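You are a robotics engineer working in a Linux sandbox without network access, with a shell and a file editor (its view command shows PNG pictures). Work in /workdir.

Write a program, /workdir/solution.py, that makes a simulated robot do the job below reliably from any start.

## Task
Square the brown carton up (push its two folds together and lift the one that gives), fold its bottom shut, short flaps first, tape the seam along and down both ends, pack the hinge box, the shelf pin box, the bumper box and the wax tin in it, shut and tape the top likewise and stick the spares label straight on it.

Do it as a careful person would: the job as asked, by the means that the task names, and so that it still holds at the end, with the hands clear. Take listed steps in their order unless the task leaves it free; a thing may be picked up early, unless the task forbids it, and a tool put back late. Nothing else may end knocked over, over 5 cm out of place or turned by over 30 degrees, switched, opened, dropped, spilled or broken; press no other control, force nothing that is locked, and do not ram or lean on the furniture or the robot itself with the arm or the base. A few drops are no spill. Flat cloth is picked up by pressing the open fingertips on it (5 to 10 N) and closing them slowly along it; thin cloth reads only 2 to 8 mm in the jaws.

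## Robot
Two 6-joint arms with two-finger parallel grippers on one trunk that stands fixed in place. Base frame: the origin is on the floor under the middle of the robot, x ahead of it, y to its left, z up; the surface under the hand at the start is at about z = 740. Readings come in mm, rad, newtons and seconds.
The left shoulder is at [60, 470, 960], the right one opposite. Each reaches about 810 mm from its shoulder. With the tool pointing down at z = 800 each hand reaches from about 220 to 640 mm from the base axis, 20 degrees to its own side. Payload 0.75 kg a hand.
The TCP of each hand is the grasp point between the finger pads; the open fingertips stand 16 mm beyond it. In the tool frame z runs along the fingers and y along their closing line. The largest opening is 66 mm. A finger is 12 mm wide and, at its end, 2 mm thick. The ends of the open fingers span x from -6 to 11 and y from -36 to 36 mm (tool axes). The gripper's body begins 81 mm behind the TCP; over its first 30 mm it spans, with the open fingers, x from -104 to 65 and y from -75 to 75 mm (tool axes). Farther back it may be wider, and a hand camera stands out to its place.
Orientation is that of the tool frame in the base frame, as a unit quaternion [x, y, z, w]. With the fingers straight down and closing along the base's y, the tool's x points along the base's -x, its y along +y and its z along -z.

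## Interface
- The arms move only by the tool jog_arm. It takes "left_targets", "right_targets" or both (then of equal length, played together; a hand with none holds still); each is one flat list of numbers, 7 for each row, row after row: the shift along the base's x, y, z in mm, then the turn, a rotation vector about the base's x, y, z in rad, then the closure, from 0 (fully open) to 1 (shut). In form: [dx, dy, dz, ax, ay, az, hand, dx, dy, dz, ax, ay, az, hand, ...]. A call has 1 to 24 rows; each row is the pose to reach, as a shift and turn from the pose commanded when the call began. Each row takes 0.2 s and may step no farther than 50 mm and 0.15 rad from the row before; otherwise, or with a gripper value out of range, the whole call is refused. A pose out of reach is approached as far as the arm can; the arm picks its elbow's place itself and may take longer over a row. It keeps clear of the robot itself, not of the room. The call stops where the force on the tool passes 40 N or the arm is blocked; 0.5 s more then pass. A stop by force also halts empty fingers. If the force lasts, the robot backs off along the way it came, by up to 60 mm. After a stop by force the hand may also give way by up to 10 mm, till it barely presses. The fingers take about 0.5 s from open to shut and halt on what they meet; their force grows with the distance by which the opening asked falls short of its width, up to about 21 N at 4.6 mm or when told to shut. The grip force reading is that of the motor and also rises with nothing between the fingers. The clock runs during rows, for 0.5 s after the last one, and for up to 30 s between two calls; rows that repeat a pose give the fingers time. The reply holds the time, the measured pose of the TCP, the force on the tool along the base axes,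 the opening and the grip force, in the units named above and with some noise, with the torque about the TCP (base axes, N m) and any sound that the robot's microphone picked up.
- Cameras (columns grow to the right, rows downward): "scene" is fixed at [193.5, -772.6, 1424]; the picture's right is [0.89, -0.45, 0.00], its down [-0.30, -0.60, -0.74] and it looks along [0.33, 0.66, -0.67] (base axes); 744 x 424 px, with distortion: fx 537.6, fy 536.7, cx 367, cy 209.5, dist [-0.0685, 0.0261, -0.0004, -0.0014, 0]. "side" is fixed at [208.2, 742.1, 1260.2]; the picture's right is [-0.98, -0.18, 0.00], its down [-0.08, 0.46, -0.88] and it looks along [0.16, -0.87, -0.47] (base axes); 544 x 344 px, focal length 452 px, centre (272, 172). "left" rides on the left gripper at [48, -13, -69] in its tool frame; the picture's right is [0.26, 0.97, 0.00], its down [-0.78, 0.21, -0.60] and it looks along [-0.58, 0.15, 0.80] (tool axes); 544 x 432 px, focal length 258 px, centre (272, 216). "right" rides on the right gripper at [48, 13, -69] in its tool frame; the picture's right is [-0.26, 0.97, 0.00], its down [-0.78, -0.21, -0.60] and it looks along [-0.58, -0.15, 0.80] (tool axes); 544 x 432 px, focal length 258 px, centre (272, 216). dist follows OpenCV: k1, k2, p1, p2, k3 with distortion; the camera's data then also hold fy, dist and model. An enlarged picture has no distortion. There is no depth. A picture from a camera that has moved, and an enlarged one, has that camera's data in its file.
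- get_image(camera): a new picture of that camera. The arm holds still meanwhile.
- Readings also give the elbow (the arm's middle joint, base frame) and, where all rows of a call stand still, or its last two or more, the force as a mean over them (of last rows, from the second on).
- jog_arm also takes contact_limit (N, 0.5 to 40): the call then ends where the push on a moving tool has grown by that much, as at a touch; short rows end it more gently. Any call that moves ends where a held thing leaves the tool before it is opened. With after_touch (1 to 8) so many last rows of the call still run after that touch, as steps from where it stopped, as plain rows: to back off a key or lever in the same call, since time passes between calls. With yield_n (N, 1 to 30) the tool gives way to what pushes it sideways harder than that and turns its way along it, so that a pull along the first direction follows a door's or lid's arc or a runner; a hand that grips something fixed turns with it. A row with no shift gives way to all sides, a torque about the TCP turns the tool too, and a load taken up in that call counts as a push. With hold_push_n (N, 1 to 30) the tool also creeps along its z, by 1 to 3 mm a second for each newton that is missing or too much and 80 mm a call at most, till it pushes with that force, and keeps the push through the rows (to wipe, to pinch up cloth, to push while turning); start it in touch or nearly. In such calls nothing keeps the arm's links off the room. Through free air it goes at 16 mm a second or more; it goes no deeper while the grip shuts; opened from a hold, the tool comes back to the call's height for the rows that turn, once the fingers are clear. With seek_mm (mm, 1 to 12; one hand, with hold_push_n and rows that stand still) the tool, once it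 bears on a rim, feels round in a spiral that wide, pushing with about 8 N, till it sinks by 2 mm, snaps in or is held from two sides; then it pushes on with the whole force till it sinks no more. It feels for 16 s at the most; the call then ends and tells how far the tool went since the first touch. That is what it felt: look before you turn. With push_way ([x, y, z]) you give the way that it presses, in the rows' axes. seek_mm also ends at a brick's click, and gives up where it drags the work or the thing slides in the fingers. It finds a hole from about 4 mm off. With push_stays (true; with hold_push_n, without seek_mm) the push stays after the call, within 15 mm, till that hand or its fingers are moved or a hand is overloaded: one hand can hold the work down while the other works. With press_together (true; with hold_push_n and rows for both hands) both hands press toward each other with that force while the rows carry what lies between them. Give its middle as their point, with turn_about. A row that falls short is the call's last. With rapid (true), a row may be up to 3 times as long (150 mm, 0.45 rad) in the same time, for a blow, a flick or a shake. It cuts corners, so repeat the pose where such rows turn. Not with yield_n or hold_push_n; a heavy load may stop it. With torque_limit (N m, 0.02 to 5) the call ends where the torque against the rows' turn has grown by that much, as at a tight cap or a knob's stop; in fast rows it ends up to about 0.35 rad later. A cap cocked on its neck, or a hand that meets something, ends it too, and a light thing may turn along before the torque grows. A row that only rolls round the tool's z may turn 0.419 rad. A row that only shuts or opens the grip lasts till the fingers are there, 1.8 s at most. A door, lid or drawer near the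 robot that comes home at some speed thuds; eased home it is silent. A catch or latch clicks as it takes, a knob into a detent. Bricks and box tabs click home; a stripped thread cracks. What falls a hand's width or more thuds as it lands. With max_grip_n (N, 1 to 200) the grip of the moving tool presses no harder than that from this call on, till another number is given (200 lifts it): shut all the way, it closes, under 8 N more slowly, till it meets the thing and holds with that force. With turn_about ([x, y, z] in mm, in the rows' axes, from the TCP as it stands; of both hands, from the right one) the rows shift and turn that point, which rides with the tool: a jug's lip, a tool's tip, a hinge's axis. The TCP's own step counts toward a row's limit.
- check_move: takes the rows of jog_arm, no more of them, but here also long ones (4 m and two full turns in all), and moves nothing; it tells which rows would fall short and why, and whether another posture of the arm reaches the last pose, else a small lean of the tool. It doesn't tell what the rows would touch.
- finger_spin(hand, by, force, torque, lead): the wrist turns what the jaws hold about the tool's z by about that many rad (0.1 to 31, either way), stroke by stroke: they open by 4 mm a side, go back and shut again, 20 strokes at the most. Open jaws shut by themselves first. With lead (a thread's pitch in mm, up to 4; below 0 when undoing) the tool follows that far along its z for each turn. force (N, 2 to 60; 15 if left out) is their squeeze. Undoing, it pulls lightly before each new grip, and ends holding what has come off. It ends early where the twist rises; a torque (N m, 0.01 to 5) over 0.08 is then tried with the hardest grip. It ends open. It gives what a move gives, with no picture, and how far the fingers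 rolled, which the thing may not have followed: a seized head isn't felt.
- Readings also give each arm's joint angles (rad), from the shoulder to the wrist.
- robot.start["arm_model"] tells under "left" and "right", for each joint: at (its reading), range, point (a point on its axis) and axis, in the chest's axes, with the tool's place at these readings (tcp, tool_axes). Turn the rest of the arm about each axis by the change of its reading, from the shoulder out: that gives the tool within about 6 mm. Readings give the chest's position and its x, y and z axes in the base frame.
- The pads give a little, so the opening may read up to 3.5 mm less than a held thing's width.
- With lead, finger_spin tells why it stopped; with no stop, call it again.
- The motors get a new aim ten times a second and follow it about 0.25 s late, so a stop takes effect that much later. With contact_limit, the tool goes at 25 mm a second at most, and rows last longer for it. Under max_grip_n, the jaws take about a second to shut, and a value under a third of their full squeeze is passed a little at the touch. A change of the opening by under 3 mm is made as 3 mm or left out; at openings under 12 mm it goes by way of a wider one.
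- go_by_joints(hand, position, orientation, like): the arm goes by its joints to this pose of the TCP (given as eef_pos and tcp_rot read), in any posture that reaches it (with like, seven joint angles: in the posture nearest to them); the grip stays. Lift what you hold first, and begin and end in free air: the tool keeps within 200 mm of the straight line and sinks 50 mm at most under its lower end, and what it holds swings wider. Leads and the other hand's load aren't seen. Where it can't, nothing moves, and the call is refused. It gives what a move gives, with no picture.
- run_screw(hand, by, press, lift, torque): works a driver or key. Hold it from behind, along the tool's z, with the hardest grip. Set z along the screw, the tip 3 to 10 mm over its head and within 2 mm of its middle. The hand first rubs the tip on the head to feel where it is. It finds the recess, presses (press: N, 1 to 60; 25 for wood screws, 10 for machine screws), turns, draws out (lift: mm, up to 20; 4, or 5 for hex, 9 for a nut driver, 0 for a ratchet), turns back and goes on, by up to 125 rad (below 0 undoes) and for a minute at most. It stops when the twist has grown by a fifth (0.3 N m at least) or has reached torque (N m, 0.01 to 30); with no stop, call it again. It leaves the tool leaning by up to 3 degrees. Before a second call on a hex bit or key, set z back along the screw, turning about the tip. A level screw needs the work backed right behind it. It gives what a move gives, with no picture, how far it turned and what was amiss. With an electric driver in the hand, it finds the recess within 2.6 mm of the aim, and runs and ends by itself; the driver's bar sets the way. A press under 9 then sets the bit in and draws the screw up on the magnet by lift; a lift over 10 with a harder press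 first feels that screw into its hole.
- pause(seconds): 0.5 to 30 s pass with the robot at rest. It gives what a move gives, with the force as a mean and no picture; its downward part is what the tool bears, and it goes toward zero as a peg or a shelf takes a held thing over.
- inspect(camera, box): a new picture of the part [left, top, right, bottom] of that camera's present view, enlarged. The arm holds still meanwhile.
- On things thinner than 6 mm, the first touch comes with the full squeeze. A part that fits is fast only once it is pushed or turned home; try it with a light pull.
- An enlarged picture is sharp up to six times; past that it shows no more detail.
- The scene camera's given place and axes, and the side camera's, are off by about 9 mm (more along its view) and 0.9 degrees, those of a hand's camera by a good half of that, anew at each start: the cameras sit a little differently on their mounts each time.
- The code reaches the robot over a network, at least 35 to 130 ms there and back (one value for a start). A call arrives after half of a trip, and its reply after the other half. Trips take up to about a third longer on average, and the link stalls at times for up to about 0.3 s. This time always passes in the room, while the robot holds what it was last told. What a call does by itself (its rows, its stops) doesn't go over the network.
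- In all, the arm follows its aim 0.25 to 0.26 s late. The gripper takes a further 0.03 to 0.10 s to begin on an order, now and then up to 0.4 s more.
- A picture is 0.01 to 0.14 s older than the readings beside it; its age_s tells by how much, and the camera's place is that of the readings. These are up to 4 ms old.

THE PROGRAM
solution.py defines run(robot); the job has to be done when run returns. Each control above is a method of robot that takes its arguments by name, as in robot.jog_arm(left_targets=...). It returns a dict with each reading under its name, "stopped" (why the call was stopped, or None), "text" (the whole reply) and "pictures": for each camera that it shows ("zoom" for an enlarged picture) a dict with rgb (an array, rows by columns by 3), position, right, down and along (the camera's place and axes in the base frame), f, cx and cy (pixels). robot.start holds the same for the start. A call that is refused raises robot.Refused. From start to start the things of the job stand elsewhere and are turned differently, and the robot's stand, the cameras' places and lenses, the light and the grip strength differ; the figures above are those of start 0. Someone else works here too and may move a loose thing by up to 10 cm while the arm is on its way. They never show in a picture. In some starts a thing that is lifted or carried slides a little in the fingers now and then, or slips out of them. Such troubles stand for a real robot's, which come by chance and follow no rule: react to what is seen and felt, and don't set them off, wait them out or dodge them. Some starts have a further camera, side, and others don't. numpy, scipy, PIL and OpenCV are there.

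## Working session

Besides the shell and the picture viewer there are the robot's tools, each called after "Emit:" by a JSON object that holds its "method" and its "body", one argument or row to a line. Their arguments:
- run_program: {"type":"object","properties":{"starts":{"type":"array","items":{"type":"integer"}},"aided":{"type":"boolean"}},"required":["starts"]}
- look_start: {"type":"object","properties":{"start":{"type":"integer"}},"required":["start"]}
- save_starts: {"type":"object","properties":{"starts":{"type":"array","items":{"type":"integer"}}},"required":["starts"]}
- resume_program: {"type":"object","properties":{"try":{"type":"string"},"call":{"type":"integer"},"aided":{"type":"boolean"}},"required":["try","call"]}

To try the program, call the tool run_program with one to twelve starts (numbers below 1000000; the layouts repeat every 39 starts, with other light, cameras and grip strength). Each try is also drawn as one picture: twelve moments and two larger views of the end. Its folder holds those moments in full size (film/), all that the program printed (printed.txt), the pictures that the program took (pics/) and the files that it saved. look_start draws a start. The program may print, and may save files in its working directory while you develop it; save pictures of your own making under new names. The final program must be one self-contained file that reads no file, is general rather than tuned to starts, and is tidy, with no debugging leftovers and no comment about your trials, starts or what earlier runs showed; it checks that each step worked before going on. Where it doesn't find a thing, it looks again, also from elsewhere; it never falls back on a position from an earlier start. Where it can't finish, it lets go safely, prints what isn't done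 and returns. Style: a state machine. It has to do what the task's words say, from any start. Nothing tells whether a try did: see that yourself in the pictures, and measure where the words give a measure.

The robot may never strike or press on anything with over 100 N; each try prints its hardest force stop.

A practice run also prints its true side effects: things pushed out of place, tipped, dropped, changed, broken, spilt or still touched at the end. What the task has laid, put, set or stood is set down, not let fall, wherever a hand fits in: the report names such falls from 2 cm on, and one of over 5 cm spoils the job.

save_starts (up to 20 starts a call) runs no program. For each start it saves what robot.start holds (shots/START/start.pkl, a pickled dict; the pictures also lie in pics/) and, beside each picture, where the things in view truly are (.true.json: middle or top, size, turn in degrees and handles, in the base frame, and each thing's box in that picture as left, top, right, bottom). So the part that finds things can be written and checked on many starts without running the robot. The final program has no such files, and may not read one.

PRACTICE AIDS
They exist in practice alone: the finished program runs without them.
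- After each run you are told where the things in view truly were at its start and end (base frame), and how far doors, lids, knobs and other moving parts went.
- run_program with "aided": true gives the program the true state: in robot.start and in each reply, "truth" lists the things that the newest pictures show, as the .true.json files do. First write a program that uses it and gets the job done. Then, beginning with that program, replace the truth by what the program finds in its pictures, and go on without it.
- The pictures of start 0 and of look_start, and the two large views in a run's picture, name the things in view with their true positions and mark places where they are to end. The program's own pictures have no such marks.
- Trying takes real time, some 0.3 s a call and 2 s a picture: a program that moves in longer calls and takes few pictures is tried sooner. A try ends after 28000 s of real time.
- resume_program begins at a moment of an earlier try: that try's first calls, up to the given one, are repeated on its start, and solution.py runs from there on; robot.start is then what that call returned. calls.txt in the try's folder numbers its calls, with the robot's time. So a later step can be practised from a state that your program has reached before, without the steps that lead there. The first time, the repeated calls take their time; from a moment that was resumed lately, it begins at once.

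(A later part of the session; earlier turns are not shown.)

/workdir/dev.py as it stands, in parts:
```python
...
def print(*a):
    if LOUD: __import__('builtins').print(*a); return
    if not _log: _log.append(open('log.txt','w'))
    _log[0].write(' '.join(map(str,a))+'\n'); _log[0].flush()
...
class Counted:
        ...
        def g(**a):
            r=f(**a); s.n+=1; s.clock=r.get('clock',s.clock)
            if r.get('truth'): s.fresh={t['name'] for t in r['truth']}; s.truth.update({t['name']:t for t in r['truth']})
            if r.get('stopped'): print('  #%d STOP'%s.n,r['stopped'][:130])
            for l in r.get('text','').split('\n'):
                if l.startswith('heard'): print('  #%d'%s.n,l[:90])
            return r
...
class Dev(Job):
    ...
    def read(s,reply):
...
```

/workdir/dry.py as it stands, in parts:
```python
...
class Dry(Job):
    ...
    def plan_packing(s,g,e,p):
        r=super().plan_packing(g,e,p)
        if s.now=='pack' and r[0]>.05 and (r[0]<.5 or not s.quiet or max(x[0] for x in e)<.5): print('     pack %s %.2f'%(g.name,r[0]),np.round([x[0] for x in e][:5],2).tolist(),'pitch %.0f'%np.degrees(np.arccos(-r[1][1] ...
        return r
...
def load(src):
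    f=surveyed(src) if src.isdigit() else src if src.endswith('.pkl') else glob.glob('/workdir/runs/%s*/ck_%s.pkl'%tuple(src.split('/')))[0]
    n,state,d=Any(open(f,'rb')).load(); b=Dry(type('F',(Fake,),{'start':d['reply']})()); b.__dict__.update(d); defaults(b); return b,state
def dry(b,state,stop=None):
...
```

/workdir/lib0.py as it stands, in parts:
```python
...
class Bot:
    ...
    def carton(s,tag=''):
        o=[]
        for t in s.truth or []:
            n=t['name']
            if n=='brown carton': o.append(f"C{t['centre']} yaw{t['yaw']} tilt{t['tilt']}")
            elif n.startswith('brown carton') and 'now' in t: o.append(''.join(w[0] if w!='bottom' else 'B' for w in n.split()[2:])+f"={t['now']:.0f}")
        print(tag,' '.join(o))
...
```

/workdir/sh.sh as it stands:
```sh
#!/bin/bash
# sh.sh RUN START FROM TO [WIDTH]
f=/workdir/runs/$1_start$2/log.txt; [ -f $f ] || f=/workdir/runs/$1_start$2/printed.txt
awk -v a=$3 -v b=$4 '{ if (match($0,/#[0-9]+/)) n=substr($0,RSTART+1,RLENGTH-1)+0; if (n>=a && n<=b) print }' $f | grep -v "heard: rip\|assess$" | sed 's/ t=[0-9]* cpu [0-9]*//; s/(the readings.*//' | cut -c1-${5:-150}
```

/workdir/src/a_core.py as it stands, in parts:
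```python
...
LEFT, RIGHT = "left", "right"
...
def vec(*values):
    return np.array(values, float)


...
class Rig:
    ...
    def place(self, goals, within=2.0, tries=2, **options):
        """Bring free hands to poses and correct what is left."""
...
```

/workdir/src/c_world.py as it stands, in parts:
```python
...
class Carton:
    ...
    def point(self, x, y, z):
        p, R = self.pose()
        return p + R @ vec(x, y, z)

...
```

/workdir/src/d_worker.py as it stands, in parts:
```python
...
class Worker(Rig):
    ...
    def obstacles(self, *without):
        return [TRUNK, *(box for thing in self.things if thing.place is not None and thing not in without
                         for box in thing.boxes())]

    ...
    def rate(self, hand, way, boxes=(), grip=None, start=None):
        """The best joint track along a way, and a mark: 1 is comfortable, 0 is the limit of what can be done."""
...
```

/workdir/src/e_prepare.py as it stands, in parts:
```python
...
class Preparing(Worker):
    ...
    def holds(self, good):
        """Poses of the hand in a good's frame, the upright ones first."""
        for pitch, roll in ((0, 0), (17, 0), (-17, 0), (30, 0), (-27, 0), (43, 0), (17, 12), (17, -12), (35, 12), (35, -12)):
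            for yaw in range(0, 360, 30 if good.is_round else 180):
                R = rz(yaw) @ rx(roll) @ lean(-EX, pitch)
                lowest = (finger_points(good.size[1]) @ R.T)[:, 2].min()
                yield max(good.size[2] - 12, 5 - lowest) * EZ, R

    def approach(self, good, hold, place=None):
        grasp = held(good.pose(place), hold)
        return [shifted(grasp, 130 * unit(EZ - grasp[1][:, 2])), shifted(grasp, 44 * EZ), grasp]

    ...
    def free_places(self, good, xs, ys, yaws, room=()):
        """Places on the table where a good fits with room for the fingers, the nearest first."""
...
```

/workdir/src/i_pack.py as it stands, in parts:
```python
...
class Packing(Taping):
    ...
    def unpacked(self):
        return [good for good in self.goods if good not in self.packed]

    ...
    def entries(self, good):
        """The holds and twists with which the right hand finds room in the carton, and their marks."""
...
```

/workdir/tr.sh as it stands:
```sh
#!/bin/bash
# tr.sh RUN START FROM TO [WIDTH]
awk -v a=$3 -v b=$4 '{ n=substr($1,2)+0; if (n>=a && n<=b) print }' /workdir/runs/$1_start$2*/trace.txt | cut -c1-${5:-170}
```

```bash
cd /workdir && ./sh.sh 116 45 585 640 170 | tail -22; ./tr.sh 116 45 603 634 170; echo; ./sh.sh 116 49 495 540 170| head -14; ./tr.sh 116 49 516 538 190
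```

```text
  #591 confirm True bumper [293, 58, 0] err [-3.2  1.3] 0
== #591 pack
  #594 confirm True bumper [293, 59, 0] err [-2.9  1.9] 0
  #598 confirm True bumper [293, 59, 1] err [-2.9  1.9] 1
  #609 seen [ 352. -149.    5.] sh 90 [0. 0.] [-42. -42.] [0.97] | true c[353, -152, 792] y5.2 bBf=90 btf=-49 fBf=90 ftf=-52 lw=92
pack: the carton is not as it should be
== #609 recover
== #613 put_back
put_back: an arm did not get to its posture
== #618 recover
== #622 put_back
  #631 heard: thud
put_back: the bumper box is not where it was
== #633 recover
== #633 seek
  #639 seen [ 351.  -149.     5.5] sh 90 [0. 0.] [-42. -42.] [1.01] | true c[353, -152, 792] y5.2 btf=-49 ftf=-52 lBf=90 lw=92 rBf=90
== #639 pack
== #639 relay
relay: the bumper box cannot be brought within reach
Not done: packing the bumper box, shutting and taping the top, sticking the label on
END failures {'crack': 1, 'flare': 1, 'relay': 6, 'pack': 1, 'put_back': 2}
#603 pack r[294,61,763] F[-2,-6,3] o47 c[353, -152, 792] y5.2 bBf=90 btf=-49 fBf=90 ftf=-52 lBf=90 rBf=90 bumpe[297,60,753] y0 t0
#604 pack r[333,-153,970] e[0,-2,-1] F[3,6,0] o47 c[353, -152, 792] y5.2 bBf=90 btf=-49 fBf=90 ftf=-52 lw=92 bumpe[332,-155,960] y4 t1
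#605 pack l[316,58,1052] e[1,-1,2] F[-4,5,-2] o66 c[353, -152, 792] y5.2 bBf=90 btf=-49 fBf=90 ftf=-52 lw=92 bumpe[332,-156,959] y4 t1
#607 pack l[430,320,1084] e[212,356,5] F[0,-1,2] o66 c[353, -152, 792] y5.2 bBf=90 btf=-49 fBf=90 ftf=-52 lw=92 bumpe[331,-157,959] y4 t1
#608 pack l[215,-36,1079] e[-3,0,0] F[0,0,3] o66 c[353, -152, 792] y5.2 bBf=90 btf=-49 fBf=90 ftf=-52 lw=92 bumpe[331,-157,959] y4 t1
#610 recover r[332,-155,970] F[2,5,-1] o47 c[353, -152, 792] y5.2 bBf=90 btf=-49 fBf=90 ftf=-52 lw=92 bumpe[331,-157,959] y4 t1
#611 recover r[332,-155,970] F[1,4,-1] o47 c[353, -152, 792] y5.2 bBf=90 btf=-49 fBf=90 ftf=-52 lw=92 bumpe[331,-157,959] y4 t1
#612 recover r[332,-156,969] e[-1,-1,-1] F[3,5,1] o47 c[353, -152, 792] y5.2 bBf=90 btf=-49 fBf=90 ftf=-52 lw=92 bumpe[331,-158,959] y4 t1
#613 recover r[334,-155,999] e[2,1,0] F[1,1,-3] o47 c[353, -152, 792] y5.2 bBf=90 btf=-49 fBf=90 ftf=-52 lw=92 bumpe[332,-157,988] y3 t1
#614 put_back r[334,-155,1000] e[0,0,1] F[0,2,-2] o47 c[353, -152, 792] y5.2 bBf=90 btf=-49 fBf=90 ftf=-52 lw=92 bumpe[332,-157,990] y3 t1
#615 put_back r[333,-155,1000] e[0,0,-1] F[0,-1,-3] o47 c[353, -152, 792] y5.2 bBf=90 btf=-49 fBf=90 ftf=-52 lw=92 bumpe[332,-157,990] y3 t1
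#616 put_back r[314,-16,950] e[41,-74,58] F[-2,-8,-2] o47 c[353, -152, 792] y5.2 bBf=90 btf=-49 fBf=90 ftf=-52 rBf=90 bumpe[315,-17,940] y1 t1
#617 put_back r[315,-15,950] e[41,-73,58] F[-3,-9,-2] o47 c[353, -152, 792] y5.2 bBf=90 btf=-49 fBf=90 ftf=-52 rBf=90 bumpe[316,-16,939] y1 t1
#618 put_back r[315,-15,950] e[41,-73,58] F[-2,-8,0] o47 c[353, -152, 792] y5.2 bBf=90 btf=-49 fBf=90 ftf=-52 rBf=90 bumpe[316,-16,939] y1 t1
#619 recover r[315,-14,949] F[-3,-9,-1] o47 c[353, -152, 792] y5.2 bBf=90 btf=-49 fBf=90 ftf=-52 rBf=90 bumpe[316,-16,939] y1 t1
#620 recover r[315,-14,949] F[-2,-7,-1] o47 c[353, -152, 792] y5.2 bBf=90 btf=-49 fBf=90 ftf=-52 rBf=90 bumpe[316,-15,939] y1 t1
#621 recover r[315,-14,949] e[0,0,0] F[-3,-9,-2] o47 c[353, -152, 792] y5.2 bBf=90 btf=-49 fBf=90 ftf=-52 rBf=90 bumpe[316,-15,939] y1 t1
#622 recover r[313,-14,994] e[-2,0,-6] F[0,-1,-4] o47 c[353, -152, 792] y5.2 bBf=90 btf=-49 fBf=90 ftf=-52 rBf=90 bumpe[313,-15,983] y1 t1
#623 put_back r[313,-14,994] e[0,0,1] F[1,0,-4] o47 c[353, -152, 792] y5.2 bBf=90 btf=-49 fBf=90 ftf=-52 rBf=90 bumpe[313,-15,984] y1 t1
#624 put_back r[312,-16,996] e[-1,-2,-5] F[1,0,-8] o47 c[353, -152, 792] y5.2 bBf=90 btf=-49 fBf=90 ftf=-52 rBf=90 bumpe[312,-18,985] y1 t1
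#625 put_back r[305,9,982] e[32,-50,90] F[-4,-10,-2] o47 c[353, -152, 792] y5.2 bBf=90 btf=-49 fBf=90 ftf=-52 rBf=90 bumpe[306,7,972] y1 t1
#626 put_back r[306,10,982] e[13,-49,175] F[-3,-9,-2] o47 c[353, -152, 792] y5.2 bBf=90 btf=-49 fBf=90 ftf=-52 rBf=90 bumpe[307,8,971] y1 t1
#627 put_back r[306,10,982] e[13,-49,212] F[-3,-9,0] o47 c[353, -152, 792] y5.2 bBf=90 btf=-49 fBf=90 ftf=-52 rBf=90 bumpe[307,8,971] y1 t1
#628 put_back r[306,10,981] e[13,-49,211] F[-4,-9,-2] o47 c[353, -152, 792] y5.2 bBf=90 btf=-49 fBf=90 ftf=-52 rBf=90 bumpe[307,8,971] y1 t1
#629 put_back r[306,10,981] e[13,-49,219] F[-3,-9,-1] o47 c[353, -152, 792] y5.2 bBf=90 btf=-49 fBf=90 ftf=-52 rBf=90 bumpe[307,8,971] y1 t1
#630 put_back r[306,10,981] e[13,-49,219] F[-3,-8,-2] o47 c[353, -152, 792] y5.2 bBf=90 btf=-49 fBf=90 ftf=-52 rBf=90 bumpe[307,9,971] y1 t1
#631 put_back r[306,10,982] F[0,-2,-1] o59 c[353, -152, 792] y5.2 bBf=90 btf=-49 fBf=90 ftf=-52 rBf=90 bumpe[307,9,752] y0 t0
#632 put_back r[284,13,1106] e[10,-46,214] F[-2,-5,-1] o59 c[353, -152, 792] y5.2 bBf=90 btf=-49 fBf=90 ftf=-52 rBf=90 bumpe[307,9,752] y0 t0
#634 seek r[391,-469,1107] e[4,-1,-10] F[7,0,4] o59 c[353, -152, 792] y5.2 btf=-49 fBf=90 ftf=-52 lw=92 rBf=90 bumpe[307,9,752] y0 t0

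  #501 confirm True bumper [289, 58, 0] err [-0.9 -0.4] 0
== #501 pack
  #504 confirm True bumper [289, 57, 1] err [-0.9 -0.8] 1
  #508 confirm True bumper [289, 57, 1] err [-0.9 -1.1] 1
  #520 seen [ 353.5 -154.5    0.8] sh 90 [0. 0.] [-56. -56.] [0.8] | true c[352, -152, 792] y3.5 bBf=90 btf=-48 fBf=90 ftf=-48 lw=92
  #525 STOP stopped in row 4 (right hand): the force on the tool passed its limit at 40 N 
pack: stopped in row 4 (right hand): the force on the tool passed its limit at 40 N 
== #525 recover
== #529 put_back
put_back: an arm did not get to its posture
== #534 recover
== #538 put_back
put_back: an arm did not get to its posture
#516 pack l[313,54,1052] e[0,-2,1] F[-2,3,0] o66 c[352, -152, 792] y3.5 bBf=90 btf=-48 fBf=90 ftf=-48 lw=92 bumpe[329,-153,958] y4 t1
#518 pack l[433,315,1087] e[217,355,8] F[0,0,2] o66 c[352, -152, 792] y3.5 bBf=90 btf=-48 fBf=90 ftf=-48 lw=92 bumpe[329,-153,958] y4 t1
#519 pack l[216,-37,1081] e[0,2,2] F[0,-1,2] o66 c[352, -152, 792] y3.5 bBf=90 btf=-48 fBf=90 ftf=-48 lw=92 bumpe[329,-154,958] y4 t1
#521 pack r[334,-157,972] e[0,-2,1] F[-3,-5,-2] o46 c[352, -152, 792] y3.5 bBf=90 btf=-48 fBf=90 ftf=-48 lw=92 bumpe[332,-156,960] y1 t1
#522 pack r[336,-151,856] e[1,4,9] F[-3,0,14] o46 c[352, -152, 792] y3.5 bBf=90 btf=-48 fBf=90 ftf=-48 rBf=90 bumpe[333,-149,844] y0 t33
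#523 pack r[337,-150,851] e[2,5,6] F[-3,0,18] o46 c[352, -152, 792] y3.5 bBf=90 btf=-48 fBf=90 ftf=-48 rBf=90 bumpe[333,-149,843] y1 t33
#524 pack r[336,-150,850] e[2,5,5] F[-3,0,22] o46 c[352, -152, 792] y3.5 bBf=90 fBf=90 ftf=-48 lBf=90 rBf=90 bumpe[333,-149,843] y1 t33
#525 pack r[336,-150,850] e[2,5,14] F[-3,-1,6] o46 c[352, -152, 792] y3.5 bBf=90 fBf=90 ftf=-48 lBf=90 rBf=90 bumpe[333,-150,843] y1 t32
#526 recover r[336,-150,850] F[-3,-2,4] o46 c[352, -152, 792] y3.5 bBf=90 fBf=90 ftf=-48 lBf=90 rBf=90 bumpe[333,-149,844] y1 t32
#527 recover r[336,-150,850] F[-1,-2,4] o46 c[352, -152, 792] y3.5 bBf=90 fBf=90 ftf=-48 lBf=90 rBf=90 bumpe[333,-149,844] y1 t32
#528 recover r[337,-149,851] e[1,1,0] F[0,2,2] o46 c[352, -152, 792] y3.5 bBf=90 btf=-48 fBf=90 ftf=-48 rBf=90 bumpe[334,-148,844] y1 t32
#529 recover r[340,-146,986] e[2,3,5] F[0,1,-4] o46 c[352, -152, 792] y3.5 bBf=90 btf=-48 fBf=90 ftf=-48 lw=92 bumpe[336,-145,979] y1 t33
#530 put_back r[340,-145,986] e[0,0,1] F[1,0,-5] o46 c[352, -152, 792] y3.5 bBf=90 btf=-48 fBf=90 ftf=-48 lw=92 bumpe[336,-145,979] y1 t33
#531 put_back r[340,-147,999] e[0,-1,-1] F[0,1,-4] o46 c[352, -152, 792] y3.5 bBf=90 btf=-48 fBf=90 ftf=-48 lw=92 bumpe[335,-146,992] y1 t32
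#532 put_back r[323,-33,962] e[53,-90,70] F[-3,-10,0] o46 c[352, -152, 792] y3.5 bBf=90 btf=-48 fBf=90 ftf=-48 rBf=90 rtf=-3 bumpe[318,-33,955] y1 t32
#533 put_back r[322,-33,961] e[52,-90,70] F[-3,-9,1] o46 c[352, -152, 792] y3.5 bBf=90 btf=-48 fBf=90 ftf=-48 rBf=90 rtf=-3 bumpe[318,-32,955] y1 t32
#534 put_back r[322,-33,962] e[52,-89,70] F[-2,-8,-1] o46 c[352, -152, 792] y3.5 bBf=90 btf=-48 fBf=90 ftf=-48 rBf=90 rtf=-3 bumpe[318,-32,955] y1 t32
#535 recover r[322,-33,962] F[-2,-8,0] o46 c[352, -152, 792] y3.5 bBf=90 btf=-48 fBf=90 ftf=-48 rBf=90 rtf=-3 bumpe[318,-32,955] y1 t32
#536 recover r[322,-33,962] F[-3,-7,0] o46 c[352, -152, 792] y3.5 bBf=90 btf=-48 fBf=90 ftf=-48 rBf=90 rtf=-3 bumpe[318,-32,955] y1 t32
#537 recover r[322,-32,962] e[0,0,0] F[-2,-7,0] o46 c[352, -152, 792] y3.5 bBf=90 btf=-48 fBf=90 ftf=-48 rBf=90 rtf=-3 bumpe[318,-32,955] y1 t32
#538 recover r[320,-36,992] e[-2,-3,-7] F[-1,-3,-7] o46 c[352, -152, 792] y3.5 bBf=90 btf=-48 fBf=90 ftf=-48 rBf=90 bumpe[315,-35,985] y1 t31
```

```bash
cd /workdir && ./sh.sh 116 52 440 570 170 | head -40; ./tr.sh 116 52 544 566 190
```

```text
  #447 confirm True shelf [290, 53, 1] err [ 2.7 -0.9] 1
== #447 pack
  #450 confirm True shelf [289, 54, 1] err [ 2.1 -0.3] 1
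  #454 confirm False shelf [376, 53, -1] err [2.6 0.1] 0
pack: the shelf pin box has been moved
== #455 recover
  #460 seen [ 351.  -154.5    2.8] sh 90 [0. 0.] [-43. -43.] [1.26] | true c[348, -154, 792] y2.6 btf=-48 ftf=-49 lBf=90 lw=92 rBf=90
== #460 pack
== #460 relay
  #465 confirm True shelf [375, 52, -1] err [ 2.  -1.2] -0
  #469 confirm True shelf [375, 52, -3] err [ 2.  -1.2] -2
relay: the left arm cannot reach [313.  54. 884.]
== #480 recover
  #487 seen [ 351.  -154.5    2.8] sh 90 [0. 0.] [-44. -44.] [1.17] | true c[348, -154, 792] y2.6 btf=-48 ftf=-49 lBf=90 lw=92 rBf=90
== #487 pack
  #490 confirm True shelf [266, 52, 180] err [ 1.2 -0.1] 0
  #492 confirm True shelf [266, 52, 180] err [ 1.2 -0.1] 0
  #500 seen [ 350.  -158.5    2.2] sh 90 [ 0. 60.] [-44. -44.] [0.92] | true c[348, -154, 792] y2.6 bBf=90 btf=-48 fBf=90 ftf=-49 lw=92
  packed shelf [327, -162, 2] err [ 2.5 -0.5] -0 [324.0, -161.0, 799.0] 0
  #512 seen [ 351.  -155.     2.8] sh 90 [0. 0.] [-44. -44.] [1.17] | true c[348, -154, 792] y2.6 btf=-48 ftf=-49 lBf=90 lw=92 rBf=90
== #512 pack
== #512 relay
  #516 confirm True bumper [492, 308, 113] err [1.8 2.1] -0
  #519 confirm True bumper [492, 308, 113] err [2.1 2.1] -0
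  #532 confirm True bumper [293, 54, 0] err [ 3.4 -0.1] 0
== #532 pack
  #535 confirm True bumper [292, 54, 0] err [ 2.2 -0.1] 0
  #539 confirm True bumper [292, 54, 0] err [ 2.5 -0.1] 0
  #549 seen [ 351.  -155.     2.8] sh 90 [0. 0.] [-44. -44.] [1.17] | true c[348, -154, 792] y2.6 bBf=90 btf=-48 fBf=90 ftf=-49 lw=92
pack: the carton is not as it should be
== #549 recover
== #553 put_back
  #562 heard: thud
  #564 confirm False bumper [313, 53, 36] err [ 1.8 -1.1] 0
  #564 seen [ 351.  -155.     2.8] sh 90 [0. 0.] [-44. -44.] [1.17] | true c[349, -152, 792] y2.3 bBf=90 btf=-48 fBf=90 ftf=-49 rBf=90 rtf=-20
assess: the left arm finds no free way
== #564 recover
  #564 seen [ 351.  -155.     2.8] sh 90 [0. 0.] [-44. -44.] [1.17] | true c[349, -152, 792] y2.3 bBf=90 btf=-48 fBf=90 ftf=-49 rBf=90 rtf=-20
assess: the left arm finds no free way
== #564 recover
#544 pack r[291,53,757] F[3,9,5] o46 c[348, -154, 792] y2.6 bBf=90 btf=-48 fBf=90 ftf=-49 lBf=90 rBf=90 bumpe[291,52,753] y0 t0
#545 pack r[332,-156,965] e[0,0,-4] F[4,6,1] o46 c[348, -154, 792] y2.6 bBf=90 btf=-48 fBf=90 ftf=-49 lw=92 bumpe[330,-157,960] y3 t0
#546 pack l[310,53,1053] e[-4,-1,2] F[-4,4,-2] o66 c[348, -154, 792] y2.6 bBf=90 btf=-48 fBf=90 ftf=-49 lw=92 bumpe[330,-157,960] y3 t0
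#548 pack l[222,-40,1076] e[5,2,-3] F[0,-2,2] o66 c[348, -154, 792] y2.6 bBf=90 btf=-48 fBf=90 ftf=-49 lw=92 bumpe[330,-158,961] y3 t0
#550 recover r[332,-157,966] F[4,4,0] o46 c[348, -154, 792] y2.6 bBf=90 btf=-48 fBf=90 ftf=-49 lw=92 bumpe[330,-158,961] y3 t0
#551 recover r[332,-157,966] F[3,3,1] o46 c[348, -154, 792] y2.6 bBf=90 btf=-48 fBf=90 ftf=-49 lw=92 bumpe[330,-158,961] y3 t0
#552 recover r[332,-159,965] e[0,-2,0] F[3,5,-1] o46 c[348, -154, 792] y2.6 bBf=90 btf=-48 fBf=90 ftf=-49 lw=92 bumpe[330,-160,961] y3 t0
#553 recover r[333,-158,1000] e[1,1,0] F[-1,1,-4] o46 c[348, -154, 792] y2.6 bBf=90 btf=-48 fBf=90 ftf=-49 lw=92 bumpe[331,-159,995] y3 t0
#554 put_back r[333,-158,1000] e[0,0,0] F[1,1,-4] o46 c[348, -154, 792] y2.6 bBf=90 btf=-48 fBf=90 ftf=-49 lw=92 bumpe[331,-159,995] y3 t0
#555 put_back r[333,-158,1000] e[0,0,0] F[0,0,-4] o46 c[348, -154, 792] y2.6 bBf=90 btf=-48 fBf=90 ftf=-49 lw=92 bumpe[331,-159,995] y3 t0
#556 put_back r[312,36,921] e[20,-18,30] F[-2,-6,4] o46 c[348, -154, 792] y2.6 bBf=90 btf=-48 fBf=90 ftf=-49 rBf=90 rtf=-40 bumpe[312,36,918] y1 t1
#557 put_back r[312,36,921] e[20,-17,116] F[0,-4,5] o46 c[348, -154, 792] y2.6 bBf=90 btf=-48 fBf=90 ftf=-49 rBf=90 rtf=-40 bumpe[311,36,918] y1 t1
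#558 put_back r[312,36,920] e[20,-18,152] F[0,-4,7] o46 c[348, -154, 792] y2.6 bBf=90 btf=-48 fBf=90 ftf=-49 rBf=90 rtf=-40 bumpe[311,36,918] y1 t1
#559 put_back r[312,36,920] e[20,-18,152] F[1,-3,6] o46 c[348, -154, 792] y2.6 bBf=90 btf=-48 fBf=90 ftf=-49 rBf=90 rtf=-40 bumpe[311,36,918] y1 t1
#560 put_back r[311,37,920] e[19,-17,160] F[-1,-4,5] o46 c[348, -154, 792] y2.6 bBf=90 btf=-48 fBf=90 ftf=-49 rBf=90 rtf=-40 bumpe[311,36,918] y1 t1
#561 put_back r[311,36,920] e[19,-17,160] F[0,-4,6] o46 c[348, -154, 792] y2.6 bBf=90 btf=-48 fBf=90 ftf=-49 rBf=90 rtf=-41 bumpe[311,36,918] y1 t1
#562 put_back r[309,35,916] F[-6,-10,1] o58 c[348, -154, 792] y2.6 bBf=90 btf=-48 fBf=90 ftf=-49 rBf=90 rtf=-34 bumpe[311,54,752] y36 t180
#563 put_back r[305,40,1004] e[13,-14,113] F[-3,-6,-1] o58 c[349, -152, 792] y2.3 bBf=90 btf=-48 fBf=90 ftf=-49 rBf=90 rtf=-20 bumpe[311,54,752] y36 t180
#565 assess l[399,252,1198] e[13,-219,81] F[5,-6,4] o66 r[389,-473,1106] e[1,-1,-13] F[5,1,2] o66 c[346, -150, 792] y0.9 btf=-48 ftf=-49 lBf=90 lw=92 rtf=-20 bumpe[311,54,752] y36 t180
#566 assess l[385,471,1119] e[-1,0,2] F[6,0,3] o66 r[388,-473,1106] e[0,-1,-12] F[5,0,2] o66 c[346, -150, 792] y0.9 btf=-48 ftf=-49 lBf=90 lw=92 bumpe[311,54,752] y36 t180
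```

```bash
cd /workdir && grep -h "packed [a-z]* \[" runs/116_start*/log.txt | awk '{print}' | cut -c1-100 | head -50 | paste - - ; ./tr.sh 116 49 462 482 200 | sed 's/c\[.*\] y[-0-9.]* [a-z].*=[-0-9]* / /'; ./tr.sh 116 56 606 622 200 | sed 's/c\[.*\] y[-0-9.]* [a-z].*=[-0-9]* / /'
```

```text
  packed hinge [374, -166, 3] err [ 2.2 -1. ] -1 [372.0, -165.0, 764.0] 0	  packed wax [402, -164, 4] err [5.2 0.4] 0 [397.0, -164.0, 801.0] 0
  packed shelf [343, -167, -176] err [ 2.8 -0.3] 0 [340.0, -167.0, 799.0] 0	  packed bumper [342, -166, 2] err [ 2.2 -1.7] -0 [340.0, -164.0, 826.0] 0
  packed hinge [361, -156, -177] err [-0.1  0.2] -1 [361.0, -156.0, 764.0] 0	  packed wax [395, -152, 3] err [2.9 1.2] 0 [392.0, -153.0, 801.0] 0
  packed shelf [329, -159, 4] err [ 0.6 -1.3] -1 [328.0, -158.0, 799.0] 0	  packed bumper [328, -156, 6] err [-0.2  0.4] 2 [328.0, -156.0, 826.0] 0
  packed hinge [367, -152, -174] err [-1.6  3.2] 1 [369.0, -155.0, 764.0] 0	  packed wax [400, -147, 7] err [1.2 4.2] 0 [399.0, -151.0, 801.0] 0
  packed shelf [326, -152, 5] err [0.4 2.5] 2 [326.0, -155.0, 799.0] 0	  packed hinge [389, -151, 2] err [-1.8  1. ] 1 [391.0, -152.0, 764.0] 0
  packed wax [422, -151, 2] err [0.6 2.4] 0 [421.0, -153.0, 801.0] 0	  packed shelf [353, -153, 4] err [-0.1  1.7] 1 [353.0, -155.0, 799.0] 0
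  packed bumper [358, -152, 1] err [-1.3  1.9] 0 [359.0, -154.0, 826.0] 0	  packed hinge [360, -154, -179] err [-0.6 -0.9] -1 [361.0, -153.0, 764.0] 0
  packed wax [392, -152, -59] err [1.8 1.5] 0 [390.0, -154.0, 801.0] 0	  packed shelf [336, -151, 3] err [-2.5  3.1] 3 [338.0, -154.0, 816.0] 34
  packed hinge [360, -153, 2] err [-2.2 -3.1] 2 [362.0, -150.0, 764.0] 0	  packed wax [397, -154, 0] err [ 0.6 -3. ] 0 [396.0, -151.0, 801.0] 0
  packed shelf [326, -154, 0] err [-1.7 -3.5] 0 [328.0, -151.0, 799.0] 0	  packed bumper [331, -154, 1] err [-1.7 -3. ] -0 [333.0, -151.0, 828.0] 3
  packed hinge [390, -155, 2] err [1.4 1. ] 2 [389.0, -156.0, 764.0] 0	  packed wax [430, -149, 2] err [4.6 2.7] 0 [425.0, -152.0, 801.0] 0
  packed shelf [361, -153, -180] err [3.3 1.9] -0 [358.0, -155.0, 799.0] 0	  packed bumper [369, -150, 1] err [3.  2.8] 0 [366.0, -153.0, 828.0] 3
  packed hinge [365, -157, 3] err [2.6 0.1] 2 [362.0, -157.0, 764.0] 0	  packed wax [398, -152, 2] err [7.7 3.4] 0 [390.0, -155.0, 801.0] 0
  packed shelf [327, -162, 2] err [ 2.5 -0.5] -0 [324.0, -161.0, 799.0] 0	  packed hinge [368, -154, 2] err [-1.1  1.3] 1 [369.0, -155.0, 764.0] 0
  packed wax [399, -153, 2] err [1.7 2.6] 0 [397.0, -156.0, 801.0] 0	  packed shelf [330, -156, 2] err [-1.   0.6] 1 [331.0, -157.0, 799.0] 0
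  packed hinge [363, -154, 3] err [8.2 1.9] 2 [355.0, -156.0, 764.0] 0	  packed wax [394, -154, 1] err [11.1  3.8] 0 [383.0, -158.0, 801.0] 0
  packed shelf [330, -159, 3] err [8.2 1.4] 0 [322.0, -160.0, 799.0] 0	  packed bumper [333, -152, 0] err [7.8 3.8] -2 [325.0, -156.0, 828.0] 3
  packed hinge [362, -157, 3] err [-0.6 -0.3] 1 [363.0, -157.0, 764.0] 0	  packed wax [394, -156, 2] err [2.2 1.2] 0 [392.0, -157.0, 801.0] 0
  packed shelf [326, -159, 2] err [ 1.  -0.4] -1 [325.0, -159.0, 799.0] 0	  packed bumper [328, -157, 1] err [ 0.  -0.9] 0 [328.0, -156.0, 828.0] 3
#462 pack r[264,55,758] F[0,0,2] o44  shelf[269,56,755] y1 t0
#463 pack r[331,-156,965] e[2,-2,-4] F[5,6,0] o44  shelf[334,-156,961] y3 t1
#464 pack l[311,57,1052] e[-2,1,1] F[-3,5,-2] o66  shelf[333,-156,961] y3 t1
#466 pack l[218,-40,1078] e[2,0,0] F[0,2,1] o66  shelf[333,-157,961] y3 t1
#468 pack r[339,-153,970] e[-1,0,1] F[-4,-6,-2] o44  shelf[341,-152,967] y0 t1
#469 pack r[342,-151,820] e[1,3,6] F[0,1,5] o44  shelf[339,-150,819] y-1 t32
#470 pack r[341,-152,817] e[0,2,4] F[0,1,11] o44  shelf[338,-151,816] y0 t36
#471 pack r[341,-152,814] e[0,1,2] F[-3,0,15] o44  shelf[338,-151,815] y0 t35
#472 pack r[341,-152,805] e[0,2,1] F[0,1,14] o44  shelf[337,-151,815] y0 t35
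#473 pack r[341,-151,804] e[0,2,1] F[-1,2,14] o44  shelf[337,-151,815] y0 t35
#474 pack r[341,-152,805] F[-1,-1,1] o55  shelf[338,-151,816] y0 t34
#475 pack r[339,-161,955] e[-1,-7,-14] F[0,0,-4] o55  shelf[338,-154,816] y0 t34
#476 pack r[318,-193,1032] e[0,1,3] F[0,0,-4] o66  shelf[338,-154,816] y0 t34
#478 assess l[426,379,1095] e[101,324,44] F[1,0,-3] o66 r[322,-361,1052] e[-3,1,1] F[5,1,2] o66  shelf[338,-154,816] y0 t34
#479 assess l[320,54,1052] e[-5,-1,2] F[-4,6,-2] o66 r[322,-361,1051] e[-3,1,1] F[4,1,1] o66  shelf[338,-154,816] y0 t34
#482 relay r[386,-471,1115] e[2,-1,-1] F[-6,1,-4] o66  shelf[338,-154,816] y0 t34
#606 pack r[291,54,759] F[0,2,5] o46  bumpe[293,54,753] y0 t0
#607 pack r[337,-156,965] e[1,-2,-4] F[5,7,-1] o46  bumpe[338,-156,958] y2 t0
#608 pack l[316,55,1050] e[-2,-1,-1] F[-5,7,-3] o66  bumpe[338,-156,958] y2 t0
#610 pack l[222,-41,1077] e[1,0,-2] F[2,-8,2] o66  bumpe[338,-157,958] y2 t0
#612 pack r[346,-154,969] e[-1,0,0] F[-5,-6,-2] o46  bumpe[347,-154,962] y1 t1
#613 pack r[346,-153,847] e[0,1,2] F[2,1,2] o46  bumpe[349,-153,840] y0 t1
#614 pack r[346,-153,843] e[0,1,0] F[0,1,2] o46  bumpe[348,-154,836] y0 t0
#615 pack r[348,-154,836] e[1,1,3] F[0,2,5] o46  bumpe[350,-154,829] y0 t2
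#616 pack r[347,-154,835] e[1,0,1] F[0,1,7] o46  bumpe[349,-154,829] y0 t4
#617 pack r[347,-154,835] F[-1,-2,0] o58  bumpe[349,-154,829] y0 t4
#618 pack r[345,-156,965] e[-2,-1,-4] F[-1,-1,-3] o58  bumpe[349,-154,829] y0 t4
#619 pack r[325,-194,1059] e[1,0,1] F[1,2,-2] o66  bumpe[349,-154,829] y0 t4
#621 seek l[424,382,1097] e[40,-88,-20] F[0,0,-3] o66  bumpe[349,-154,829] y0 t4
#622 seek l[385,470,1119] e[1,0,3] F[1,0,-3] o66  bumpe[349,-154,829] y0 t4
```

```bash
cd /workdir && ./sh.sh 116 45 380 450 150 | grep -v "recover\|== .* pack" | head -30; cat > t5.py <<'E'
import sys; A=sys.argv[1:]; sys.argv=['x']; exec(open('/workdir/dry.py').read())
np.set_printoptions(precision=2)
for c in A:
    b,s=load('116_start'+c); print(c,s,b.carton.place,b.carton.long,b.carton.short,'front',b.table.front,[g.place.round().tolist() for g in b.goods],b.feeder.place)
    good=b.unpacked()[0]; entries=b.entries(good); print('entries',[(round(m,2),round(np.degrees(np.arccos(-h[1][2,2]))),round(t)) for m,h,t in entries])
    wall=b.carton.point(0,124,0)[1]
    places=b.free_places(good, np.arange(240, 440, 25), wall + vec(85, 100, 115),range(0,360,30)); print(len(places))
    r=sorted(((round(b.plan_packing(good,entries,p)[0],2),p.round().tolist()) for p in places[:60]),reverse=True); print(r[:6])
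    boxes=b.obstacles(good,b.flat); print([round(b.rate(LEFT,b.approach(good,h),boxes,0)[0],2) for h in b.holds(good)])
E
python3 t5.py 44/346 45/398
```

```text
  #382 confirm True shelf [293, 141, 119] err [-5.6  1.6] 0
  #385 confirm True shelf [294, 141, 119] err [-5.2  1.6] 0
  #398 confirm True shelf [480, 332, 119] err [-7.7  2.9] 1
== #398 relay
relay: the hinge box cannot be brought within reach
  #403 seen [ 351.5 -150.5    4.2] sh 90 [60.  0.] [-37. -37.] [1.09] | true c[353, -152, 792] y3.8 btf=-49 ftf=-51 lBf=90 lw=92 rBf=90
== #403 relay
relay: the hinge box cannot be brought within reach
  #406 seen [ 351.5 -149.5    4.2] sh 90 [60.  0.] [-23. -23.] [1.02] | true c[353, -152, 792] y3.8 btf=-49 ftf=-51 lBf=90 lw=92 rBf=90
== #406 flare
  #415 seen [ 351.  -150.     4.2] sh 90 [60.  0.] [-40. -40.] [1.2] | true c[353, -152, 792] y4.2 btf=-49 ftf=-52 lBf=90 lw=92 rBf=90
== #415 relay
relay: the hinge box cannot be brought within reach
  #418 seen [ 351.  -150.     4.8] sh 90 [60.  0.] [-40. -40.] [1.19] | true c[353, -152, 792] y4.2 btf=-49 ftf=-52 lBf=90 lw=92 rBf=90
== #418 relay
relay: the hinge box cannot be brought within reach
  #421 seen [ 351.5 -150.     4.5] sh 90 [60.  0.] [-23. -23.] [1.13] | true c[353, -152, 792] y4.2 btf=-49 ftf=-52 lBf=90 lw=92 rBf=90
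== #421 flare
  #430 seen [ 351.5 -148.     5. ] sh 90 [60.  0.] [-44. -44.] [1.1] | true c[353, -152, 792] y5.2 btf=-49 ftf=-52 lBf=90 lw=92 rBf=90
== #430 relay
relay: the hinge box cannot be brought within reach
  #433 seen [ 352.  -149.     5.5] sh 90 [0. 0.] [-44. -44.] [1.12] | true c[353, -152, 792] y5.2 btf=-49 ftf=-52 lBf=90 lw=92 rBf=90
== #433 relay
  #436 confirm True hinge [339, 223, 138] err [-6.2  1.4] 1
  #439 confirm True hinge [339, 223, 138] err [-6.2  1.4] 1
44/346 assess [ 349.5 -158.     2. ] [-39. -39.] [60.  0.] front 225.0 [[356.0, 215.0, 180.0], [430.0, 139.0, 0.0], [317.0, 133.0, 136.0], [510.0, 180.0, 54.0]] [619.62  23.12  17.25]
entries []
42
[(-1, [415.0, 51.0, 330.0]), (-1, [415.0, 51.0, 270.0]), (-1, [415.0, 51.0, 210.0]), (-1, [415.0, 51.0, 180.0]), (-1, [415.0, 51.0, 150.0]), (-1, [415.0, 51.0, 90.0])]
[np.float64(0.97), np.float64(0.98), np.float64(0.97), np.float64(0.97), np.float64(0.97), np.float64(0.98), np.float64(0.96), np.float64(0.96), np.float64(0.88), np.float64(0.98), np.float64(0.96), np.float64(0.91), np.float64(0.97), np.float64(0.97), np.float64(0.97), np.float64(0.51), np.float64(0.93), np.float64(0.54), np.float64(0.96), np.float64(0.94)]
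45/398 recover [ 350.5  -150.5     4.25] [-34.5 -34.5] [60.  0.] front 219.0 [[339.0, 223.0, 138.0], [448.0, 141.0, 0.0], [480.0, 332.0, 119.0], [470.0, 217.0, -4.0]] [617.5  61.   30. ]
entries []
208
[(-1, [390.0, 73.0, 180.0]), (-1, [390.0, 73.0, 150.0]), (-1, [390.0, 73.0, 120.0]), (-1, [365.0, 88.0, 240.0]), (-1, [365.0, 88.0, 210.0]), (-1, [365.0, 88.0, 150.0])]
[np.float64(-0.44), np.float64(0.98), np.float64(-0.45), np.float64(0.51), np.float64(-0.39), np.float64(0.99), np.float64(-0.46), np.float64(-0.64), np.float64(-0.86), np.float64(0.98), np.float64(-0.47), np.float64(0.03), np.float64(0.85), np.float64(0.96), np.float64(0.54), np.float64(0.98), np.float64(0.58), np.float64(0.93), np.float64(0.17), np.float64(0.92)]
```

```bash
cd /workdir && grep -H "label in hand" runs/116_start*/log.txt | sed 's/runs.116_//; s/.log.txt://; s/np.float64//; s/.name.*centre.//; s/.size.: [^]]*]//' | cut -c1-150; for s in 72 69; do grep "_label" runs/116_start$s/trace.txt | tail -n 36 | head -n 28 | sed 's/c\[\(.*\] y[-0-9.]*\) [a-z].*=[-0-9]* /\1 /' | cut -c1-130; done
```

```text
start40  label in hand (array([-1.5,  0.2,  1. , 33.8]), (0.9731898799914342)) {: [302.0, -150.0, 845.0], , 'yaw': 179.0, 'tilt': 0, 'foot_top_z': [84
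start42  label in hand (array([-1. , -1. , -1. , 36.4]), (0.9822656798630139)) {: [305.0, -154.0, 845.0], , 'yaw': -178.0, 'tilt': 0, 'foot_top_z': [8
start47  label in hand (array([-1. , -3. ,  0. , 34.9]), (0.990236416927902)) {: [333.0, -154.0, 845.0], , 'yaw': -179.0, 'tilt': 0, 'foot_top_z': [84
start50  label in hand (array([ 0., -5.,  1., 36.]), (0.9651706068446843)) {: [321.0, -145.0, 846.0], , 'yaw': -180.0, 'tilt': 1, 'foot_top_z': [845.0
start51  label in hand (array([-3.5, -4.5,  0. , 33.4]), (0.9742452004561987)) {: [336.0, -152.0, 846.0], , 'yaw': -178.0, 'tilt': 1, 'foot_top_z': [8
start56  label in hand (array([ 1.5,  0. ,  0. , 37.5]), (0.9884008436192229)) {: [305.0, -151.0, 846.0], , 'yaw': 178.0, 'tilt': 1, 'foot_top_z': [84
start69  label in hand (array([-0.5, -2.5,  5. , 35.2]), (0.7840595024101564)) {: [352.0, -116.0, 845.0], , 'yaw': -94.0, 'tilt': 0, 'foot_top_z': [84
start72  label in hand (array([ 9. , -1. , -4.5, 23.2]), (0.9263779239129504)) {: [353.0, -115.0, 845.0], , 'yaw': -97.0, 'tilt': 0, 'foot_top_z': [84
#736 fetch_label l[559,-1,936] e[-3,-1,2] F[-7,8,0] o66 341, -156, 792] y88.8 spare[619,-53,815] y-78 t0
#738 fetch_label l[580,-4,911] e[0,0,3] F[0,-2,2] o30 341, -156, 792] y88.8 spare[619,-53,815] y-78 t0
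#739 fetch_label l[563,-31,915] e[21,35,-36] F[0,-3,-4] o30 341, -156, 792] y88.8 spare[619,-53,815] y-78 t0
#740 fetch_label l[522,-60,901] e[-1,-1,11] F[-1,0,2] o30 341, -156, 792] y88.8 spare[619,-53,815] y-78 t0
#741 fetch_label l[529,-57,825] e[-1,0,-2] F[-5,5,4] o30 341, -156, 792] y88.8 spare[619,-53,815] y-78 t0
#742 fetch_label l[554,-60,821] e[-13,-11,0] F[-12,7,6] o30 341, -156, 792] y88.8 spare[619,-53,815] y-78 t0
#743 fetch_label l[555,-61,821] e[-12,-12,1] F[-17,10,6] o30 341, -156, 792] y88.8 spare[619,-53,815] y-78 t0
#744 fetch_label l[556,-61,821] e[-11,-12,1] F[-13,3,4] o30 341, -156, 792] y88.8 spare[619,-53,815] y-78 t0
#745 fetch_label l[582,-40,827] F[-2,-2,4] o0 341, -156, 792] y88.8 spare[645,-44,826] y-87 t21
#746 fetch_label l[590,-19,836] e[35,34,-9] F[8,-6,-7] o0 341, -156, 792] y88.8 spare[653,-19,831] y-84 t23
#747 fetch_label l[525,-28,954] e[1,1,3] F[6,-5,-4] o0 341, -156, 792] y88.8 spare[583,-27,930] y-89 t33
#748 fetch_label l[340,-98,970] e[1,1,0] F[4,-7,-2] o0 341, -156, 792] y88.8 spare[396,-110,946] y-102 t33
#749 stick_label l[299,-100,972] e[0,-2,2] F[4,-8,-2] o0 341, -156, 792] y88.8 spare[355,-112,946] y-102 t34
#750 stick_label l[299,-98,970] e[1,0,-1] F[4,-8,-2] o0 341, -156, 792] y88.8 spare[355,-110,946] y-102 t33
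#751 stick_label r[340,-185,1102] e[-1,1,-1] F[-5,-5,-4] o66 341, -156, 792] y88.8 spare[355,-110,946] y-102 t33
#753 stick_label l[331,-96,978] e[1,3,3] F[-3,6,1] o0 341, -156, 792] y88.8 spare[388,-106,954] y-98 t33
#754 stick_label l[328,-100,975] e[-3,-1,0] F[-1,6,2] o0 341, -156, 792] y88.8 spare[385,-109,951] y-97 t33
#755 stick_label l[329,-100,977] e[-1,-1,1] F[-2,3,1] o0 341, -156, 792] y88.8 spare[386,-110,953] y-98 t32
#756 stick_label l[330,-98,936] e[-1,1,3] F[1,-1,3] o0 341, -156, 792] y88.8 spare[388,-107,912] y-97 t32
#757 stick_label l[330,-98,930] e[0,1,-4] F[-4,6,2] o0 341, -156, 792] y88.8 spare[388,-107,906] y-98 t33
#758 stick_label l[332,-99,933] e[2,0,-1] F[-1,3,-2] o0 341, -156, 792] y88.8 spare[390,-107,908] y-97 t33
#759 stick_label r[410,-203,976] e[0,-1,2] F[-9,-6,-2] o46 341, -156, 792] y88.8 spare[390,-108,910] y-97 t33
#760 stick_label l[312,-100,860] e[2,-2,6] F[0,-1,4] o0 341, -156, 792] y88.8 spare[375,-115,856] y-97 t21
#761 stick_label r[411,-113,881] e[0,1,2] F[-10,-9,0] o46 341, -156, 792] y88.8 spare[375,-115,856] y-97 t21
#762 stick_label r[411,-114,878] e[1,0,-1] F[-11,-9,0] o46 341, -156, 792] y88.8 spare[375,-115,856] y-97 t22
#763 stick_label r[411,-113,866] e[1,1,2] F[0,0,9] o46 341, -156, 792] y88.8 spare[375,-115,856] y-97 t21
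#764 stick_label r[393,-119,867] e[10,-6,3] F[0,-4,10] o46 340, -156, 792] y88.6 spare[364,-118,856] y-95 t21
#765 stick_label l[283,-97,858] e[3,1,-2] F[4,-7,-4] o10 340, -156, 792] y88.6 spare[361,-117,854] y-99 t0
#794 fetch_label l[515,36,938] e[-2,-2,4] F[1,-1,2] o66 342, -154, 792] y1.6 spare[558,-11,815] y-77 t0
#804 fetch_label r[395,-468,1117] e[1,0,0] F[-5,0,-5] o66 344, -158, 793] y-89.1 spare[558,-11,815] y-77 t0
#805 fetch_label l[510,39,940] e[-1,-4,6] F[0,-1,3] o66 344, -158, 793] y-89.1 spare[558,-11,815] y-77 t0
#807 fetch_label l[469,-17,889] e[2,1,0] F[1,-1,1] o30 344, -158, 793] y-89.1 spare[558,-11,815] y-77 t0
#808 fetch_label l[472,-17,826] e[-2,0,1] F[-4,5,3] o30 344, -158, 793] y-89.1 spare[558,-11,815] y-77 t0
#809 fetch_label l[475,-16,822] e[1,0,-3] F[-5,5,3] o30 344, -158, 793] y-89.1 spare[558,-11,815] y-77 t0
#810 fetch_label l[473,-17,821] e[-1,0,-4] F[4,-6,-5] o30 344, -158, 793] y-89.1 spare[558,-11,815] y-77 t0
#811 fetch_label l[512,-7,824] e[0,1,5] F[-5,5,3] o30 344, -158, 793] y-89.1 spare[558,-11,815] y-77 t0
#812 fetch_label l[512,-7,819] e[1,1,0] F[-4,6,4] o30 344, -158, 793] y-89.1 spare[558,-11,815] y-77 t0
#813 fetch_label l[512,-8,818] e[1,1,-1] F[-4,5,0] o30 344, -158, 793] y-89.1 spare[558,-11,815] y-77 t0
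#814 fetch_label l[513,-11,826] F[-3,4,4] o0 344, -158, 793] y-89.1 spare[559,-13,824] y-77 t12
#815 fetch_label l[497,-11,839] e[-2,0,-4] F[5,-6,-6] o0 344, -158, 793] y-89.1 spare[542,-13,831] y-78 t17
#816 fetch_label l[457,2,950] e[1,0,1] F[4,-5,-2] o0 344, -158, 793] y-89.1 spare[496,2,926] y-77 t30
#817 fetch_label l[345,-101,972] e[-2,-2,3] F[-2,8,1] o0 344, -158, 793] y-89.1 spare[383,-110,946] y-89 t31
#818 stick_label l[328,-100,966] e[2,0,-2] F[3,-7,-3] o0 344, -158, 793] y-89.1 spare[367,-109,941] y-89 t30
#819 stick_label l[328,-99,965] e[1,2,-3] F[1,-3,-3] o0 344, -158, 793] y-89.1 spare[367,-106,940] y-88 t30
#820 stick_label l[325,-101,968] e[-1,-1,-1] F[2,-2,-3] o0 344, -158, 793] y-89.1 spare[364,-109,944] y-89 t30
#821 stick_label r[368,-185,1102] e[-4,0,0] F[-4,-4,-2] o66 344, -158, 793] y-89.1 spare[364,-110,945] y-89 t30
#823 stick_label l[329,-99,973] e[1,-2,4] F[1,-8,-2] o0 344, -158, 793] y-89.1 spare[367,-111,948] y-94 t29
#824 stick_label l[329,-97,971] e[1,0,3] F[1,-4,0] o0 344, -158, 793] y-89.1 spare[367,-109,946] y-93 t30
#825 stick_label l[329,-96,970] e[1,1,2] F[1,0,2] o0 344, -158, 793] y-89.1 spare[366,-109,945] y-94 t30
#826 stick_label l[328,-97,928] e[-1,0,1] F[1,-1,3] o0 344, -158, 793] y-89.1 spare[366,-110,903] y-94 t29
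#827 stick_label r[406,-199,976] e[3,0,2] F[-5,-2,-1] o46 344, -158, 793] y-89.1 spare[365,-109,901] y-94 t30
#828 stick_label l[310,-98,858] e[0,-1,7] F[-3,9,9] o0 344, -158, 793] y-89.1 spare[353,-115,854] y-94 t12
#829 stick_label r[402,-111,878] e[-1,1,-1] F[-10,-8,0] o46 344, -158, 793] y-89.1 spare[353,-116,854] y-94 t12
#830 stick_label r[401,-110,865] e[-2,1,1] F[2,1,6] o46 344, -158, 793] y-89.1 spare[353,-116,854] y-94 t12
#831 stick_label r[375,-111,865] e[-1,0,1] F[1,0,8] o46 344, -158, 793] y-89.1 spare[353,-116,854] y-94 t12
#832 stick_label l[289,-95,863] e[10,2,5] F[4,-2,1] o9 344, -158, 793] y-89.1 spare[352,-116,846] y-94 t2
```

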